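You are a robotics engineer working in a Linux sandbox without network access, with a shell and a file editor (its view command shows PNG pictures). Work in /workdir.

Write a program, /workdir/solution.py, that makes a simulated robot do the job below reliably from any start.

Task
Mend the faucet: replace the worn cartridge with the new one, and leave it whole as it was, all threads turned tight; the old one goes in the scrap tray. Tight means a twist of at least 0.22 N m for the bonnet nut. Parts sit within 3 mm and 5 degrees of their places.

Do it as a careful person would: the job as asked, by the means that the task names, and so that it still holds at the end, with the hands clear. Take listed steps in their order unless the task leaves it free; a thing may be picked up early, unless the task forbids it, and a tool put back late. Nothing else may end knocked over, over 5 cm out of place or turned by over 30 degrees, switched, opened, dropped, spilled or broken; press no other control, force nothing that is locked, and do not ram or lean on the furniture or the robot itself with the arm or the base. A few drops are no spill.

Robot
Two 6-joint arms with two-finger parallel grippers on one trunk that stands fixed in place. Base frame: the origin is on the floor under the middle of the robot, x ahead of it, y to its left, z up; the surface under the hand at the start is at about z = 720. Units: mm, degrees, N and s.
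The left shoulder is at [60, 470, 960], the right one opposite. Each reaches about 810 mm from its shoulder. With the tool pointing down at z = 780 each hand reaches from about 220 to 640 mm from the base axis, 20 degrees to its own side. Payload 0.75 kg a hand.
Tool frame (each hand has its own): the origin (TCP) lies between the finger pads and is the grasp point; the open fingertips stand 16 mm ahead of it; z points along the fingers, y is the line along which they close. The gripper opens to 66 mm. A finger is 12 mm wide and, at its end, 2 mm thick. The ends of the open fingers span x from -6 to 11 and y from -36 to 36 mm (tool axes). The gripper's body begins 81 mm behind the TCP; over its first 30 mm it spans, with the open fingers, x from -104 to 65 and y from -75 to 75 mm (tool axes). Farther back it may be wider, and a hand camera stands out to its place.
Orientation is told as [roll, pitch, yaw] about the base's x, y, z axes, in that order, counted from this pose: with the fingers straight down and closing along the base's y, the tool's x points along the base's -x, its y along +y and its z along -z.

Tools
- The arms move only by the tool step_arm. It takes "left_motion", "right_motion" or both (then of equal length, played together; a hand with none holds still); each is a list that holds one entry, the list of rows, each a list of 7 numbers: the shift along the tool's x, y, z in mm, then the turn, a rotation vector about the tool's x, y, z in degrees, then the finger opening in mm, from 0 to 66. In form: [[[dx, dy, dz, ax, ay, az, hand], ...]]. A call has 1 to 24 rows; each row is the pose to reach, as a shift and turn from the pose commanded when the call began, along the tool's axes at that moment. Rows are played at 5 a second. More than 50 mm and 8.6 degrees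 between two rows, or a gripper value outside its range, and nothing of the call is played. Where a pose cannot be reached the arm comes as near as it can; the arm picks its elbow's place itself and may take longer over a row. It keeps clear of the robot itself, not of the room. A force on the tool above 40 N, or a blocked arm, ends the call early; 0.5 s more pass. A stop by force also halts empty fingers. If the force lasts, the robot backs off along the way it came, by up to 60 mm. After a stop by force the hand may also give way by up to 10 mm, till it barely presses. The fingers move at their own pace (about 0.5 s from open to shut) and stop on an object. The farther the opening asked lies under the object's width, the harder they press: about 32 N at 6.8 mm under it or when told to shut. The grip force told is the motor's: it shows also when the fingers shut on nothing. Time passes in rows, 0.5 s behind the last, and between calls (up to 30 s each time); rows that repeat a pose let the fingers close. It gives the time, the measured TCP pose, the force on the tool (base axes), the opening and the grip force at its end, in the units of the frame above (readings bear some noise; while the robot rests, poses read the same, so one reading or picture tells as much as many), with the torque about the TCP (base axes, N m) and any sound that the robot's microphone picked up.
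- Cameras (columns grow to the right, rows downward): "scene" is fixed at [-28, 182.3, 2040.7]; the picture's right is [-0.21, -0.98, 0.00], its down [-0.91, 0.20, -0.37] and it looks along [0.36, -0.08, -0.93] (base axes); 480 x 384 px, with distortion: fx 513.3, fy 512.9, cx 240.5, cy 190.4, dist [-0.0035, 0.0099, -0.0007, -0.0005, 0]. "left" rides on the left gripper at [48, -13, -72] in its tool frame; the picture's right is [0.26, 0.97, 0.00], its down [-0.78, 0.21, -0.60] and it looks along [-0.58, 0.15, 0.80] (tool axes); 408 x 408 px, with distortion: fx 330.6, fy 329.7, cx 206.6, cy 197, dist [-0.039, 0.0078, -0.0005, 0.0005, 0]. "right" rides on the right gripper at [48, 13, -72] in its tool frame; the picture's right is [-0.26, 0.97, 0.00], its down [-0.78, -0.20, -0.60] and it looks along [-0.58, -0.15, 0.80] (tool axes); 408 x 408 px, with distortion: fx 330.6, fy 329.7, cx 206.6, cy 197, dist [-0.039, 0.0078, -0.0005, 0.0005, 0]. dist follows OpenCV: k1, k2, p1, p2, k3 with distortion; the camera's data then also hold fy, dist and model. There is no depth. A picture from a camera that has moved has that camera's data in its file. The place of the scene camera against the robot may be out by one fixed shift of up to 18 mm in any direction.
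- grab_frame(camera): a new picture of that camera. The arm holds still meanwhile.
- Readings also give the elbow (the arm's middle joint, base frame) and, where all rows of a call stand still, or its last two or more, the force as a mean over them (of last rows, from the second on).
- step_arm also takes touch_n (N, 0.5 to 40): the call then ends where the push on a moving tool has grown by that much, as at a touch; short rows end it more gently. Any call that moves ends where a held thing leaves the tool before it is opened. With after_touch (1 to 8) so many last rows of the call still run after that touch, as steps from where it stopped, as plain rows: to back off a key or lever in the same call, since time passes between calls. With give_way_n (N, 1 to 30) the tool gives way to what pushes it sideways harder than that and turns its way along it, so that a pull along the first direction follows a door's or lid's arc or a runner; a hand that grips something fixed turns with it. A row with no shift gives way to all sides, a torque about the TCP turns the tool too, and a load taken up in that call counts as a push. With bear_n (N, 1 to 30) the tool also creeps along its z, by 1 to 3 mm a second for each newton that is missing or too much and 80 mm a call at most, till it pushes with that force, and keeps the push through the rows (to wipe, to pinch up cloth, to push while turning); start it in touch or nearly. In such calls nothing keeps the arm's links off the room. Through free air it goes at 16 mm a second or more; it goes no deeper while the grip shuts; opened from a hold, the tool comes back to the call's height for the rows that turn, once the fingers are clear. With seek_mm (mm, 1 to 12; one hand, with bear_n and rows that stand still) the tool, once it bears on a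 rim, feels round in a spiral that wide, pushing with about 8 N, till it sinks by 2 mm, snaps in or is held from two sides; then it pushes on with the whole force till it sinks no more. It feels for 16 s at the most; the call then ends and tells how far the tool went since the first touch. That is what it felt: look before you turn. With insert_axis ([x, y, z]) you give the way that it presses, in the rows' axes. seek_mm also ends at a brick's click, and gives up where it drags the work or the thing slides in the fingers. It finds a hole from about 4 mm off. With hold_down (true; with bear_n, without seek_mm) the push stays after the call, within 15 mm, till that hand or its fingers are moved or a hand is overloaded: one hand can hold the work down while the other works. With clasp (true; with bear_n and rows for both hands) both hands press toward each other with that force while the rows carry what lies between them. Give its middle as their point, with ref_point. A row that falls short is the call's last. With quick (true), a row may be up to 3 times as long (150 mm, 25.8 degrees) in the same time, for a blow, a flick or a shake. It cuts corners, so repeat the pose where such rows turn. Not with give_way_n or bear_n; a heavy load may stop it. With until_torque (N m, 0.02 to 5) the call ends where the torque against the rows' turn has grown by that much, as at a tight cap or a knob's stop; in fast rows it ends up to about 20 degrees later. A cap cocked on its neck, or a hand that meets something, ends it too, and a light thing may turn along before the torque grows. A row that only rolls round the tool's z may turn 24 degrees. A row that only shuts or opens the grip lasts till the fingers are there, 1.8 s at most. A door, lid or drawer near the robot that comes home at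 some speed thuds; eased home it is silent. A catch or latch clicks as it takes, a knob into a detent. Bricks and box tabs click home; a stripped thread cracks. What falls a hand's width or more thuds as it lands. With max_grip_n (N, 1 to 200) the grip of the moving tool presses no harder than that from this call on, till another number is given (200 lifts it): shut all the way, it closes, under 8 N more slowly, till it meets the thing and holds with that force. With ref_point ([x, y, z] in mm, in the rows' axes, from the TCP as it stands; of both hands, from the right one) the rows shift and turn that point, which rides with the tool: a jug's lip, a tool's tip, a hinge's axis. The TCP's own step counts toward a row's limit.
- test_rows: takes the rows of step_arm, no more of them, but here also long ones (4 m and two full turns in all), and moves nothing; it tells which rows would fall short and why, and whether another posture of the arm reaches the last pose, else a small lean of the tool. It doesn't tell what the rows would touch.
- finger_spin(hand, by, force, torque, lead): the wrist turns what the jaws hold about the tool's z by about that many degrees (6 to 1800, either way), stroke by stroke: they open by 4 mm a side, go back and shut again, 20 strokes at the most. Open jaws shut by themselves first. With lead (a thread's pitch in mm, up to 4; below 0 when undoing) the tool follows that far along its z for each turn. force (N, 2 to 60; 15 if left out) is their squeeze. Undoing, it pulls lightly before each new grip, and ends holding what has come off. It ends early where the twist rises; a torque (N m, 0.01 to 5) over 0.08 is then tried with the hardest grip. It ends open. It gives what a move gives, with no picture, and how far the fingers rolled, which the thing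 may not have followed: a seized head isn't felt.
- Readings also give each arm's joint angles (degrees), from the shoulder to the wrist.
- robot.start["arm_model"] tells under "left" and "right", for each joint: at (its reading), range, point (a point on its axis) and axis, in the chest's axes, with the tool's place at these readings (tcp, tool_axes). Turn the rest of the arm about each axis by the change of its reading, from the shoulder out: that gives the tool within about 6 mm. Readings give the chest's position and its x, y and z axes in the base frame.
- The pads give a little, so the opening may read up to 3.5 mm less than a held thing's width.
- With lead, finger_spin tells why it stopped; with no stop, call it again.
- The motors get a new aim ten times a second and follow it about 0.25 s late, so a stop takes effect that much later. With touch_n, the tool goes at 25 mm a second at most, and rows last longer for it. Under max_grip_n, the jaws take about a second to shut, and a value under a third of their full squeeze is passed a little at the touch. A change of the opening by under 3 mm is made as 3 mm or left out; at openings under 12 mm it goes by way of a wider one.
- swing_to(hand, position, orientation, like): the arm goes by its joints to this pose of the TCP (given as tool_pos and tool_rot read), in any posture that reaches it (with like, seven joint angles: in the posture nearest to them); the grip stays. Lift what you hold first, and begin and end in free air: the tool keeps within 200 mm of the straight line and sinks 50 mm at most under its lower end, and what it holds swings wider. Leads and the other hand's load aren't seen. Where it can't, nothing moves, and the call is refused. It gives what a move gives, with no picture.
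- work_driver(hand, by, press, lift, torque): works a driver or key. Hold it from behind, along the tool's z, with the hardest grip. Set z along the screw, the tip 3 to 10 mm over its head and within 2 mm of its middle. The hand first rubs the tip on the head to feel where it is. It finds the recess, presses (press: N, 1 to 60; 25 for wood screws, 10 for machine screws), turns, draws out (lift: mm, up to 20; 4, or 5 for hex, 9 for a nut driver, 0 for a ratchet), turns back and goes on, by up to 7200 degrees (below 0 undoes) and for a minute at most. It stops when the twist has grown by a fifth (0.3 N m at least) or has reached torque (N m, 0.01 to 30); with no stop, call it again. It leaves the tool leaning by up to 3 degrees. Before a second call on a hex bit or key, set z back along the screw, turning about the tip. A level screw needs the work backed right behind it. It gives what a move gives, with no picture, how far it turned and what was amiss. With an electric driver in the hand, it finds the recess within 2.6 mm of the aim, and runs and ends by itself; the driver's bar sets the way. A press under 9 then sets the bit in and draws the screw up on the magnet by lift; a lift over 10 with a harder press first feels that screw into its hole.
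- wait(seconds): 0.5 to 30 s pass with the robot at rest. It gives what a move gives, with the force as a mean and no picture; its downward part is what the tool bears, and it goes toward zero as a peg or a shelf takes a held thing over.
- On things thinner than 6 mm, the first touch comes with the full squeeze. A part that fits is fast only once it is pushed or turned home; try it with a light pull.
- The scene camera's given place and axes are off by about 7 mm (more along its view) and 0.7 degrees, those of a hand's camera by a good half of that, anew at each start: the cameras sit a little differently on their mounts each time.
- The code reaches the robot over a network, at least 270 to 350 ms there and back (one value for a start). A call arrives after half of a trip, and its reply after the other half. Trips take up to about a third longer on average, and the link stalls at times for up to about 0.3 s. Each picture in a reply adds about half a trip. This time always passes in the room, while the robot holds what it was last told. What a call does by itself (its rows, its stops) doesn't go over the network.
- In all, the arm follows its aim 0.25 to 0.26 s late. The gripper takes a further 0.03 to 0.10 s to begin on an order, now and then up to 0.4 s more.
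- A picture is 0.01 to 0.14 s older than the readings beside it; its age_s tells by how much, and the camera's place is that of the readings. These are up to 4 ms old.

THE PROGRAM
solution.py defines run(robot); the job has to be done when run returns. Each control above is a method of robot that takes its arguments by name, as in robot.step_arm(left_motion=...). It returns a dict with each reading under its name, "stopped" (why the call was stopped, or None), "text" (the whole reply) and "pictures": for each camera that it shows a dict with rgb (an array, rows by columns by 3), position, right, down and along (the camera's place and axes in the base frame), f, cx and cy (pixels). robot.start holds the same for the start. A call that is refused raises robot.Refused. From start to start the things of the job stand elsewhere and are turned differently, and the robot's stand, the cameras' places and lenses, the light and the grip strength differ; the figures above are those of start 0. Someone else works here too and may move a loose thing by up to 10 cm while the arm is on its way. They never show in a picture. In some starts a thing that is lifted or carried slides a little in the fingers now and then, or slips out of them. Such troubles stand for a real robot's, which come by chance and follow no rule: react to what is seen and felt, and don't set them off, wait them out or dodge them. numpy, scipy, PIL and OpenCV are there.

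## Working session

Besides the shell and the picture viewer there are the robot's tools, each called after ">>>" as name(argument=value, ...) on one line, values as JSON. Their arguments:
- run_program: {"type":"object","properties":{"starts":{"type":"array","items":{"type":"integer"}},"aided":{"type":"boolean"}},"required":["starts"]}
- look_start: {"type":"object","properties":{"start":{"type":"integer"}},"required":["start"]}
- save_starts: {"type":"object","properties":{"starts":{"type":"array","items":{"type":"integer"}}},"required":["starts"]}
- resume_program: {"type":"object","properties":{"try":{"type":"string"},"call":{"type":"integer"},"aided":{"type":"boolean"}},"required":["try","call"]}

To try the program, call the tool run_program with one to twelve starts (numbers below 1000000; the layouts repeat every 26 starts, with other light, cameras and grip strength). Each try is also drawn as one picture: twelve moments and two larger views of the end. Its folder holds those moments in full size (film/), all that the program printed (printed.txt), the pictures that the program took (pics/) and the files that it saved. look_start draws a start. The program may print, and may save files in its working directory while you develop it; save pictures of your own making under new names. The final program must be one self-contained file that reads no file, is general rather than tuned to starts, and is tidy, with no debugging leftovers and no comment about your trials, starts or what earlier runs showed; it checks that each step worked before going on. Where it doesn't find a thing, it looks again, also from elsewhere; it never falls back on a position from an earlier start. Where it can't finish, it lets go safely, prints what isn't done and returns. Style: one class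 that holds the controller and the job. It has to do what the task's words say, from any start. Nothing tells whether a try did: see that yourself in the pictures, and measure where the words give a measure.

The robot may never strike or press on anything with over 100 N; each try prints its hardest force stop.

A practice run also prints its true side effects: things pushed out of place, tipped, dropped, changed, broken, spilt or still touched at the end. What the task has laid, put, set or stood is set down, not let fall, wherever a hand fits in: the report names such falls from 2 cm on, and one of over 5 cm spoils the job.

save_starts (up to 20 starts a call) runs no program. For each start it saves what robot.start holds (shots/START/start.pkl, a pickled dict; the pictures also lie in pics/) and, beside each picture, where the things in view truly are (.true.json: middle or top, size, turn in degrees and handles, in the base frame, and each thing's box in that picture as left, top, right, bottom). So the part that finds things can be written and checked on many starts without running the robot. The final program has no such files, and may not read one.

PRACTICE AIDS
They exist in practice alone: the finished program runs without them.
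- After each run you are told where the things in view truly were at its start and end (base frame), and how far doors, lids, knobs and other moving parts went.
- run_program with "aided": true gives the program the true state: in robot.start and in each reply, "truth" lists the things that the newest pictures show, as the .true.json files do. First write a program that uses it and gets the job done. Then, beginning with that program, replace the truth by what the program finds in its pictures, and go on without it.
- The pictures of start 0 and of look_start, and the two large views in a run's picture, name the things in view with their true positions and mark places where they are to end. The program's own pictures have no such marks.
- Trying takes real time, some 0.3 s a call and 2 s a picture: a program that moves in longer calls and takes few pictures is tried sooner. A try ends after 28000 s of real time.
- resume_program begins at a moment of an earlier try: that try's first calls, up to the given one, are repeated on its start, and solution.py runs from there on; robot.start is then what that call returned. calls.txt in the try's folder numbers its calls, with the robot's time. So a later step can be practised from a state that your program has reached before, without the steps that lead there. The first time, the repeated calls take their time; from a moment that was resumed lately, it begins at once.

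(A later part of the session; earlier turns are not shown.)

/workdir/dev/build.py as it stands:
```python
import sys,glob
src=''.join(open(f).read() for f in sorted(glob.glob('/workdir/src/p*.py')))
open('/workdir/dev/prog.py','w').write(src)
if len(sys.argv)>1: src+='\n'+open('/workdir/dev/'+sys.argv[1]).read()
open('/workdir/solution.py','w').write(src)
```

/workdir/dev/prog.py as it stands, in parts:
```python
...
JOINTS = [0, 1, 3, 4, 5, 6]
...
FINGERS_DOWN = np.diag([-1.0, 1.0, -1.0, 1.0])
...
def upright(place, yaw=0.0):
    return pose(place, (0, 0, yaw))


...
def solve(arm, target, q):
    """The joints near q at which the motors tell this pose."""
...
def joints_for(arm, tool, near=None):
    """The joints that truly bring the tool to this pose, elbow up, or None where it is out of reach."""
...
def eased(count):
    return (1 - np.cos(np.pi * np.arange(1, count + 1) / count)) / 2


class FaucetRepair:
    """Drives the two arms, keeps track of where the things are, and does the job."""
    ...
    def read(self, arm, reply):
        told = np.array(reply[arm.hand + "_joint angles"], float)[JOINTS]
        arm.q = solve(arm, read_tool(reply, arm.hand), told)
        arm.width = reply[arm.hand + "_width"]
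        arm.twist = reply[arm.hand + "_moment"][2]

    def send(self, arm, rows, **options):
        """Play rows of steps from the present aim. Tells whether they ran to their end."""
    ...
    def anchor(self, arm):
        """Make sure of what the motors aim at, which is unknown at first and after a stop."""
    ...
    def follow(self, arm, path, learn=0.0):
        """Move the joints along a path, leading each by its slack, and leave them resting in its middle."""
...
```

```bash
cd /workdir; python - <<'E'
import pickle,numpy as np
for n,d,q,o in pickle.load(open('runs/016_start9/log.pkl','rb')): print(n,d[:3],o['left_tool_pos'],o['left_tool_rot'],o['left_joint angles'],o['left_elbow'],o['left_mean force'],o['right_tool_pos'],o['right_joint angles'][:4])
E
```

```text
still [0. 0. 0.] [418.9, 53.4, 968.1] [-0.2, -0.1, 0.0] [49.2, 44.1, 0.0, 39.5, 0.1, 96.3, 49.2] [224.1, 279.9, 1133.9] [-0.4, 0.89, -1.71] [270.0, -480.0, 1061.0] [-2.6, -28.5, 0.0, 116.8]
still [0. 0. 0.] [418.9, 53.3, 968.5] [-0.2, -0.1, 0.0] [49.2, 44.0, 0.0, 39.4, 0.1, 96.3, 49.2] [224.1, 279.9, 1133.9] [0.05, 0.02, -1.04] [270.1, -480.0, 1061.1] [-2.6, -28.5, 0.0, 116.8]
still [0. 0. 0.] [419.4, 53.2, 968.9] [-0.2, -0.1, 0.0] [49.2, 44.0, 0.0, 39.4, 0.1, 96.3, 49.2] [224.1, 279.9, 1133.9] [0.56, -0.48, -0.97] [270.4, -480.0, 1061.2] [-2.6, -28.5, 0.0, 116.8]
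j3    [0.  0.  0.1] [419.2, 53.4, 968.4] [-0.2, -0.1, 0.0] [49.2, 44.0, 0.0, 39.6, 0.1, 96.3, 49.2] [224.1, 279.9, 1133.9] [9.97, -11.55, 4.16] [270.4, -480.0, 1061.2] [-2.6, -28.5, 0.0, 116.8]
j3    [0.  0.  0.2] [418.9, 53.5, 968.2] [-0.1, -0.1, 0.0] [49.2, 44.0, 0.0, 39.6, 0.1, 96.3, 49.2] [223.9, 280.1, 1134.9] [7.23, -8.35, 2.91] [270.4, -480.0, 1061.2] [-2.6, -28.4, 0.0, 116.8]
j3    [0.  0.  0.3] [418.9, 53.5, 968.4] [-0.2, 0.0, 0.0] [49.2, 43.9, 0.0, 39.7, 0.2, 96.3, 49.2] [223.9, 280.1, 1134.9] [-0.84, 0.4, -1.66] [270.4, -480.0, 1061.2] [-2.6, -28.4, 0.0, 116.8]
j3    [0.  0.  0.2] [418.9, 53.7, 968.5] [-0.2, 0.0, 0.0] [49.2, 43.9, 0.0, 39.7, 0.2, 96.3, 49.2] [223.9, 280.1, 1134.9] [3.55, -4.57, 1.16] [270.4, -479.9, 1061.2] [-2.6, -28.4, 0.0, 116.8]
j3    [0.  0.  0.1] [418.8, 54.0, 969.5] [-0.2, 0.0, 0.0] [49.2, 43.9, 0.0, 39.5, 0.2, 96.5, 49.2] [223.9, 280.1, 1134.9] [-6.25, 7.07, -4.12] [270.4, -479.9, 1061.2] [-2.6, -28.4, 0.0, 116.8]
j3    [0. 0. 0.] [419.0, 53.8, 969.9] [-0.2, 0.0, 0.1] [49.2, 43.9, 0.0, 39.4, 0.2, 96.5, 49.2] [223.9, 280.1, 1134.9] [-4.24, 5.02, -2.98] [270.4, -479.9, 1061.1] [-2.6, -28.4, 0.0, 116.8]
j3    [-0.  -0.  -0.1] [419.4, 53.4, 969.7] [-0.4, -0.2, 0.1] [49.2, 43.9, 0.0, 39.5, 0.1, 96.2, 49.2] [223.9, 280.1, 1134.9] [10.17, -11.53, 4.85] [270.4, -479.9, 1061.1] [-2.6, -28.4, 0.0, 116.8]
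j3    [-0.  -0.  -0.2] [419.5, 53.3, 970.1] [-0.4, -0.2, 0.0] [49.2, 43.8, 0.0, 39.5, 0.1, 96.2, 49.2] [223.9, 280.1, 1134.9] [-4.72, 5.81, -3.99] [270.4, -479.9, 1061.1] [-2.6, -28.4, 0.0, 116.8]
j3    [0. 0. 0.] [419.3, 53.7, 968.6] [-0.3, -0.1, 0.0] [49.2, 43.8, 0.0, 39.8, 0.1, 96.1, 49.2] [223.9, 280.1, 1134.9] [10.9, -12.56, 4.64] [270.4, -479.9, 1061.1] [-2.6, -28.4, 0.0, 116.8]
j2 pl [0. 0. 0.] [418.9, 54.0, 968.9] [-0.3, 0.0, 0.1] [49.1, 43.8, 0.0, 39.8, 0.2, 96.2, 49.2] [223.9, 280.1, 1134.9] [-2.12, 1.83, -2.38] [270.4, -479.9, 1061.1] [-2.6, -28.4, 0.0, 116.8]
j2 pl [0. 0. 0.] [417.9, 55.1, 962.6] [0.2, 0.3, 0.1] [49.2, 43.7, 0.0, 41.1, 0.2, 95.5, 49.2] [223.9, 281.1, 1136.0] [7.65, -8.63, 0.76] [270.4, -479.9, 1061.1] [-2.6, -28.4, 0.0, 116.8]
j2 pl [0. 0. 0.] [417.8, 55.5, 964.0] [0.2, 0.3, 0.1] [49.2, 43.7, 0.0, 41.0, 0.1, 95.7, 49.2] [223.9, 281.1, 1136.0] [-1.4, 1.43, -3.36] [270.4, -479.9, 1061.1] [-2.6, -28.4, 0.0, 116.8]
j2 pl [0. 0. 0.] [418.6, 54.8, 968.1] [-0.1, 0.0, 0.1] [49.1, 43.6, 0.0, 40.3, 0.1, 96.0, 49.2] [223.9, 281.1, 1136.0] [-0.85, 0.81, -0.77] [270.4, -479.9, 1061.1] [-2.6, -28.4, 0.0, 116.8]
j1    [0.05 0.   0.  ] [418.8, 54.6, 967.3] [-0.2, 0.0, 0.1] [49.1, 43.6, 0.0, 40.5, 0.1, 95.7, 49.2] [223.9, 281.1, 1136.0] [5.99, -6.58, 1.74] [270.4, -479.9, 1061.1] [-2.6, -28.4, 0.0, 116.8]
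j1    [0.1 0.  0. ] [418.7, 54.5, 967.6] [-0.2, -0.1, 0.1] [49.1, 43.6, 0.0, 40.5, 0.2, 95.7, 49.2] [223.2, 280.9, 1136.0] [2.28, -2.5, -0.71] [270.4, -479.9, 1061.1] [-2.6, -28.4, 0.0, 116.8]
j1    [0. 0. 0.] [418.7, 54.7, 967.7] [-0.2, 0.0, 0.1] [49.1, 43.5, 0.0, 40.6, 0.2, 95.7, 49.2] [223.2, 280.9, 1136.0] [6.64, -8.41, 2.28] [270.4, -479.9, 1061.0] [-2.6, -28.4, 0.0, 116.8]
j1    [-0.05 -0.   -0.  ] [418.7, 54.9, 967.7] [-0.2, 0.0, 0.1] [49.1, 43.5, 0.0, 40.7, 0.2, 95.7, 49.2] [223.1, 280.9, 1136.8] [6.9, -8.21, 2.4] [270.4, -479.9, 1061.0] [-2.6, -28.4, 0.0, 116.8]
j1    [-0.1 -0.  -0. ] [419.2, 55.2, 967.8] [-0.3, 0.0, 0.1] [49.0, 43.5, 0.0, 40.7, 0.2, 95.7, 49.2] [224.0, 282.0, 1137.3] [-0.03, -0.44, -1.21] [270.4, -479.9, 1061.0] [-2.6, -28.4, 0.0, 116.8]
j1    [0. 0. 0.] [419.1, 55.2, 967.7] [-0.3, 0.0, 0.1] [49.0, 43.4, 0.0, 40.7, 0.2, 95.6, 49.2] [224.0, 282.0, 1137.3] [9.34, -10.65, 3.98] [270.4, -479.9, 1061.0] [-2.6, -28.4, 0.0, 116.8]
big   [0. 0. 0.] [416.9, 54.7, 977.8] [-0.7, -0.6, 0.0] [49.3, 42.5, 0.0, 40.5, 0.0, 96.1, 49.3] [221.1, 282.9, 1141.0] [-14.92, 16.73, -6.7] [270.4, -479.9, 1061.0] [-2.6, -28.4, 0.0, 116.8]
big   [0. 0. 0.] [418.7, 53.3, 978.5] [-0.8, -0.6, 0.2] [49.2, 43.4, 0.0, 38.6, 0.1, 97.0, 49.4] [223.0, 281.2, 1137.1] [-5.16, 5.86, -0.82] [270.4, -479.9, 1061.0] [-2.6, -28.4, 0.0, 116.8]
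big   [0. 0. 0.] [418.2, 54.3, 978.0] [-0.9, -0.5, 0.2] [49.2, 42.9, 0.0, 39.7, 0.3, 96.4, 49.4] [222.0, 282.9, 1139.1] [-13.74, 15.14, -5.36] [270.4, -479.9, 1061.0] [-2.6, -28.4, 0.0, 116.8]
big   [0. 0. 0.] [417.7, 53.3, 977.4] [-0.8, -0.6, 0.1] [49.3, 43.0, 0.0, 39.8, 0.1, 96.3, 49.4] [222.0, 282.0, 1139.1] [-14.87, 16.97, -6.53] [270.4, -479.9, 1061.0] [-2.6, -28.4, 0.0, 116.8]
big   [0. 0. 0.] [418.0, 53.7, 977.1] [-0.8, -0.5, 0.1] [49.3, 43.0, 0.0, 39.7, 0.1, 96.4, 49.4] [222.0, 282.0, 1139.1] [-15.02, 16.68, -6.49] [270.4, -479.9, 1061.0] [-2.6, -28.4, 0.0, 116.8]
swing [0. 0. 0.] [418.3, 53.6, 977.6] [-0.8, -0.6, 0.2] [49.2, 43.1, 0.0, 39.5, 0.1, 96.4, 49.4] [222.0, 282.0, 1138.1] [-11.89, 13.45, -4.73] [270.4, -479.9, 1061.0] [-2.6, -28.4, 0.0, 116.8]
swing [0. 0. 0.] [418.5, 53.5, 977.5] [-0.8, -0.6, 0.2] [49.2, 43.2, 0.0, 39.4, 0.1, 96.5, 49.4] [222.0, 282.0, 1138.1] [-6.28, 6.82, -1.72] [270.5, -479.9, 1061.0] [-2.6, -28.4, 0.0, 116.8]
swing [0. 0. 0.] [418.6, 53.8, 976.6] [-0.8, -0.5, 0.2] [49.2, 43.2, 0.0, 39.4, 0.1, 96.5, 49.4] [223.1, 282.1, 1138.0] [-3.05, 3.25, -0.04] [270.5, -479.9, 1061.0] [-2.6, -28.4, 0.0, 116.8]
```

```bash
cd /workdir; cat > dev/x2.py <<'E'
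import pickle
np.set_printoptions(precision=2,suppress=True,linewidth=220,floatmode='fixed',sign=' ')
def run(robot):
    s=FaucetRepair(robot); L,R=s.arms; log=[]
    r0=s.read
    def rd(arm,o):
        r0(arm,o); s.o=o
    s.read=rd
    s.anchor(R); g=joints_for(R,upright((270,-480,1060))@FINGERS_DOWN); q=R.q; s.follow(R,[q+(g-q)*t for t in eased(16)])
    a=L; s.anchor(a)
    g=joints_for(a,upright((418,52,972))@FINGERS_DOWN); q=a.q; s.follow(a,[q+(g-q)*t for t in eased(12)])
    a.anchored=False; s.anchor(a); base=solve(a,a.aim,a.q); print(base)
    def Q(): return np.array(s.o['left_joint angles'])[JOINTS]
    def series(n,f,N):
        X=[]
        for k in range(N):
            f(k); X.append(Q()-solve(a,a.aim,a.q))
        print(n)
        for j in (0,1,2,3,4): print('  ',j+1,' '.join('%+.1f'%v for v in np.array(X)[:,j]))
    Z=np.zeros(6); E=np.eye(6)
    series('zero',lambda k:s.send(a,[Z]),25)
    series('wait',lambda k:s.read(a,robot.wait(seconds=2)),8)
    series('zero24',lambda k:s.send(a,[Z]*24),10)
    series('tiny',lambda k:s.send(a,[E[2]*.02*(-1)**k]),25)
    series('z 1mm',lambda k:s.send(a,[E[2]*1*(-1)**k]),20)
    def grip(k): a.opening=66-20*(k%2==0); s.send(a,[Z])
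    series('grip',grip,10)
    series('roll',lambda k:s.send(a,[E[5]*20*i*(-1)**k for i in(1,2,3)]),16)
    series('pulse',lambda k:s.send(a,[E[2]*4,Z]),20)
    series('pulse+hold',lambda k:s.send(a,[E[2]*4]+[Z]*8),12)
E
python dev/build.py x2.py
```

```text
(no output)
```

>>> run_program(starts=[9], aided=true)

```text
start 9: the program ran to its end; ended at 267 s after 151 calls; force stops 0; side effects: none; picture: runs/017_start9/film.png
truly, at the start (base frame, mm): new cartridge middle [329.0, -97.0, 758.0], turned -73.0 degrees; trim dome middle [420.0, 50.0, 856.0], turned -90.0 degrees; faucet lever middle [389.0, 50.0, 892.0], turned -90.0 degrees; scrap tray top [468.0, -92.0, 724.0], turned 178.0 degrees; scrap tray middle [468.0, -92.0, 734.0], turned 178.0 degrees
truly, at the end (base frame, mm): new cartridge middle [329.0, -97.0, 758.0], turned -73.0 degrees; trim dome middle [420.0, 50.0, 856.0], turned -90.0 degrees; faucet lever middle [389.0, 50.0, 892.0], turned -90.0 degrees; scrap tray top [468.0, -92.0, 724.0], turned 178.0 degrees; scrap tray middle [468.0, -92.0, 734.0], turned 178.0 degrees; faucet leaflet middle [770.0, 78.0, 853.0], turned -85.0 degrees
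5
   3 -0.2 -0.2 -0.2 -0.2 -0.2 -0.2 -0.2 -0.2 -0.2 -0.2 -0.2 -0.2 -0.2 -0.2 -0.2 -0.2 -0.2 -0.2 -0.2 -0.2 -0.2 -0.2 -0.2 -0.2 -0.2
   4 -0.1 -0.1 -0.1 -0.1 -0.1 -0.1 -0.1 -0.1 -0.1 -0.1 -0.1 -0.1 -0.1 -0.1 -0.1 -0.1 -0.1 -0.1 -0.1 -0.1 -0.1 -0.1 -0.1 -0.1 -0.1
   5 +0.3 +0.3 +0.3 +0.3 +0.3 +0.3 +0.3 +0.3 +0.3 +0.3 +0.3 +0.3 +0.3 +0.3 +0.3 +0.3 +0.3 +0.3 +0.3 +0.3 +0.3 +0.3 +0.3 +0.3 +0.3
z 1mm
   1 +0.1 +0.1 +0.1 +0.1 +0.1 +0.1 +0.1 +0.1 +0.1 +0.1 +0.1 +0.0 +0.0 +0.0 +0.1 +0.1 +0.1 +0.1 +0.1 +0.1
   2 +1.6 +1.5 +1.6 +1.5 +1.6 +1.4 +1.5 +1.4 +1.5 +1.4 +1.5 +1.4 +1.5 +1.4 +1.5 +1.4 +1.5 +1.4 +1.5 +1.4
   3 -0.2 +0.2 +0.1 +0.5 +0.2 +0.6 +0.3 +0.5 +0.2 +0.7 +0.5 +0.8 +0.4 +0.1 -0.5 -0.3 -0.6 -0.3 -0.2 +0.2
   4 -0.1 -0.1 -0.1 -0.1 -0.1 -0.1 -0.1 -0.1 -0.1 -0.1 -0.1 -0.1 -0.1 -0.1 -0.1 -0.1 -0.1 -0.1 -0.1 -0.1
   5 +0.3 +0.1 +0.2 -0.0 +0.2 -0.0 +0.2 -0.0 +0.2 -0.0 +0.1 -0.0 +0.2 +0.3 +0.6 +0.4 +0.5 +0.3 +0.3 -0.0
grip
   1 +0.1 +0.1 +0.1 +0.1 +0.1 +0.1 +0.1 +0.1 +0.1 +0.1
   2 +1.4 +1.4 +1.4 +1.4 +1.4 +1.4 +1.4 +1.4 +1.4 +1.4
   3 +0.6 +0.1 +0.1 -0.1 -0.0 -0.2 -0.2 -0.4 -0.4 -0.6
   4 +0.0 +0.0 +0.0 +0.0 +0.0 +0.0 +0.1 +0.2 +0.2 +0.3
   5 -0.2 +0.3 +0.3 +0.3 +0.3 +0.6 +0.3 +0.4 +0.4 +0.4
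roll
   1 +0.1 +0.1 +0.1 +0.1 -0.0 +0.0 -0.0 +0.0 -0.0 +0.0 -0.0 +0.0 -0.0 +0.0 -0.0 +0.1
   2 +1.4 +1.4 +1.4 +1.4 +1.4 +1.4 +1.4 +1.4 +1.4 +1.4 +1.4 +1.4 +1.4 +1.4 +1.3 +1.3
   3 +0.3 +0.3 +0.2 +0.2 +0.3 +0.3 +0.3 +0.5 +0.3 +0.3 +0.4 +0.5 +0.5 +0.6 +0.4 +0.4
   4 +0.0 +0.0 +0.0 +0.0 -0.1 +0.0 -0.1 +0.0 -0.1 +0.0 -0.1 +0.0 -0.1 +0.0 +0.0 -0.1
   5 +0.2 +0.2 +0.3 +0.2 +0.1 -0.0 +0.2 -0.1 +0.2 -0.1 +0.1 +0.1 +0.1 -0.1 +0.2 +0.2
pulse
   1 +0.1 +0.0 +0.0 +0.0 +0.0 +0.0 +0.0 +0.0 +0.0 +0.0 +0.0 +0.0 +0.0 +0.0 +0.0 +0.0 +0.0 +0.0 +0.0 +0.0
   2 +1.3 +1.3 +1.3 +1.3 +1.3 +1.3 +1.3 +1.3 +1.3 +1.3 +1.3 +1.3 +1.3 +1.3 +1.3 +1.3 +1.3 +1.3 +1.3 +1.3
   3 +0.4 +0.4 +0.7 +0.7 +0.9 +0.7 +0.9 +0.4 +0.4 +1.0 +1.0 +0.9 +0.8 +0.6 +0.5 +0.7 +0.4 -0.1 -0.1 +0.2
   4 +0.0 +0.0 +0.0 +0.0 +0.0 +0.0 +0.0 +0.0 +0.0 +0.0 +0.0 +0.0 +0.0 +0.0 +0.0 +0.0 +0.0 +0.0 +0.0 +0.0
   5 -0.1 -0.0 -0.0 -0.3 -0.0 -0.0 -0.2 +0.1 -0.0 -0.1 -0.1 -0.3 -0.0 +0.1 -0.0 -0.0 +0.1 +0.3 +0.1 -0.0
pulse+hold
   1 +0.0 +0.0 +0.0 +0.0 +0.0 +0.0 +0.0 +0.0 +0.0 +0.0 +0.0 +0.0
   2 +1.3 +1.3 +1.3 +1.3 +1.3 +1.4 +1.4 +1.4 +1.3 +1.3 +1.3 +1.4
   3 +0.2 +0.5 +0.1 -0.2 -0.2 -0.3 +0.1 +0.7 +0.8 +0.8 -0.2 -0.2
   4 +0.0 +0.1 +0.1 +0.1 +0.1 +0.1 +0.1 +0.1 +0.1 +0.1 +0.1 +0.1
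   5 +0.2 -0.1 +0.3 +0.4 +0.3 +0.2 +0.1 -0.3 -0.2 -0.1 +0.4 +0.2
```

```bash
cd /workdir; head -30 runs/017_start9/printed.txt
```

```text
[ 49.20  42.75  37.33   0.09  97.83  49.16]
zero
   1 +0.0 +0.0 +0.0 +0.0 +0.0 +0.0 +0.0 +0.0 +0.0 +0.0 +0.0 +0.0 +0.0 +0.0 +0.0 +0.1 +0.1 +0.1 +0.1 +0.1 +0.1 +0.1 +0.1 +0.1 +0.1
   2 +1.7 +1.7 +1.7 +1.7 +1.7 +1.7 +1.7 +1.7 +1.7 +1.6 +1.6 +1.6 +1.6 +1.6 +1.6 +1.6 +1.6 +1.6 +1.6 +1.6 +1.6 +1.6 +1.6 +1.6 +1.6
   3 +0.2 +0.2 +0.1 +0.1 +0.1 -0.0 -0.0 -0.0 -0.0 -0.0 -0.1 -0.1 -0.1 -0.1 -0.1 -0.1 -0.1 -0.1 -0.1 -0.1 -0.1 -0.1 -0.1 -0.2 -0.2
   4 +0.0 +0.0 +0.0 +0.0 +0.0 +0.0 +0.0 +0.0 +0.0 +0.0 +0.0 +0.0 +0.0 +0.0 +0.0 +0.0 +0.0 -0.1 -0.1 -0.1 -0.1 -0.1 -0.1 -0.1 -0.1
   5 +0.2 +0.2 +0.2 +0.2 +0.2 +0.2 +0.2 +0.2 +0.2 +0.2 +0.2 +0.2 +0.2 +0.2 +0.2 +0.3 +0.3 +0.3 +0.3 +0.3 +0.3 +0.3 +0.3 +0.3 +0.3
wait
   1 +0.1 +0.1 +0.1 +0.1 +0.1 +0.1 +0.1 +0.1
   2 +1.6 +1.6 +1.6 +1.6 +1.6 +1.6 +1.6 +1.6
   3 -0.2 -0.2 -0.2 -0.2 -0.2 -0.2 -0.2 -0.2
   4 -0.1 -0.1 -0.1 -0.1 -0.1 -0.1 -0.1 -0.1
   5 +0.3 +0.3 +0.3 +0.3 +0.3 +0.3 +0.3 +0.3
zero24
   1 +0.1 +0.1 +0.1 +0.1 +0.1 +0.1 +0.1 +0.1 +0.1 +0.1
   2 +1.5 +1.5 +1.5 +1.5 +1.5 +1.5 +1.5 +1.5 +1.5 +1.5
   3 -0.2 -0.2 -0.2 -0.2 -0.2 -0.2 -0.2 -0.2 -0.2 -0.2
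   4 -0.1 -0.1 -0.1 -0.1 -0.1 -0.1 -0.1 -0.1 -0.1 -0.1
   5 +0.3 +0.3 +0.3 +0.3 +0.3 +0.3 +0.3 +0.3 +0.3 +0.3
tiny
   1 +0.1 +0.1 +0.1 +0.1 +0.1 +0.1 +0.1 +0.1 +0.1 +0.1 +0.1 +0.1 +0.1 +0.1 +0.1 +0.1 +0.1 +0.1 +0.1 +0.1 +0.1 +0.1 +0.1 +0.1 +0.1
   2 +1.5 +1.5 +1.5 +1.5 +1.5 +1.5 +1.5 +1.5 +1.5 +1.5 +1.5 +1.5 +1.5 +1.5 +1.5 +1.5 +1.5 +1.5 +1.5 +1.5 +1.5 +1.5 +1.5 +1.5 +1.5
   3 -0.2 -0.2 -0.2 -0.2 -0.2 -0.2 -0.2 -0.2 -0.2 -0.2 -0.2 -0.2 -0.2 -0.2 -0.2 -0.2 -0.2 -0.2 -0.2 -0.2 -0.2 -0.2 -0.2 -0.2 -0.2
   4 -0.1 -0.1 -0.1 -0.1 -0.1 -0.1 -0.1 -0.1 -0.1 -0.1 -0.1 -0.1 -0.1 -0.1 -0.1 -0.1 -0.1 -0.1 -0.1 -0.1 -0.1 -0.1 -0.1 -0.1 -0.1
   5 +0.3 +0.3 +0.3 +0.3 +0.3 +0.3 +0.3 +0.3 +0.3 +0.3 +0.3 +0.3 +0.3 +0.3 +0.3 +0.3 +0.3 +0.3 +0.3 +0.3 +0.3 +0.3 +0.3 +0.3 +0.3
z 1mm
   1 +0.1 +0.1 +0.1 +0.1 +0.1 +0.1 +0.1 +0.1 +0.1 +0.1 +0.1 +0.0 +0.0 +0.0 +0.1 +0.1 +0.1 +0.1 +0.1 +0.1
   2 +1.6 +1.5 +1.6 +1.5 +1.6 +1.4 +1.5 +1.4 +1.5 +1.4 +1.5 +1.4 +1.5 +1.4 +1.5 +1.4 +1.5 +1.4 +1.5 +1.4
   3 -0.2 +0.2 +0.1 +0.5 +0.2 +0.6 +0.3 +0.5 +0.2 +0.7 +0.5 +0.8 +0.4 +0.1 -0.5 -0.3 -0.6 -0.3 -0.2 +0.2
   4 -0.1 -0.1 -0.1 -0.1 -0.1 -0.1 -0.1 -0.1 -0.1 -0.1 -0.1 -0.1 -0.1 -0.1 -0.1 -0.1 -0.1 -0.1 -0.1 -0.1
```

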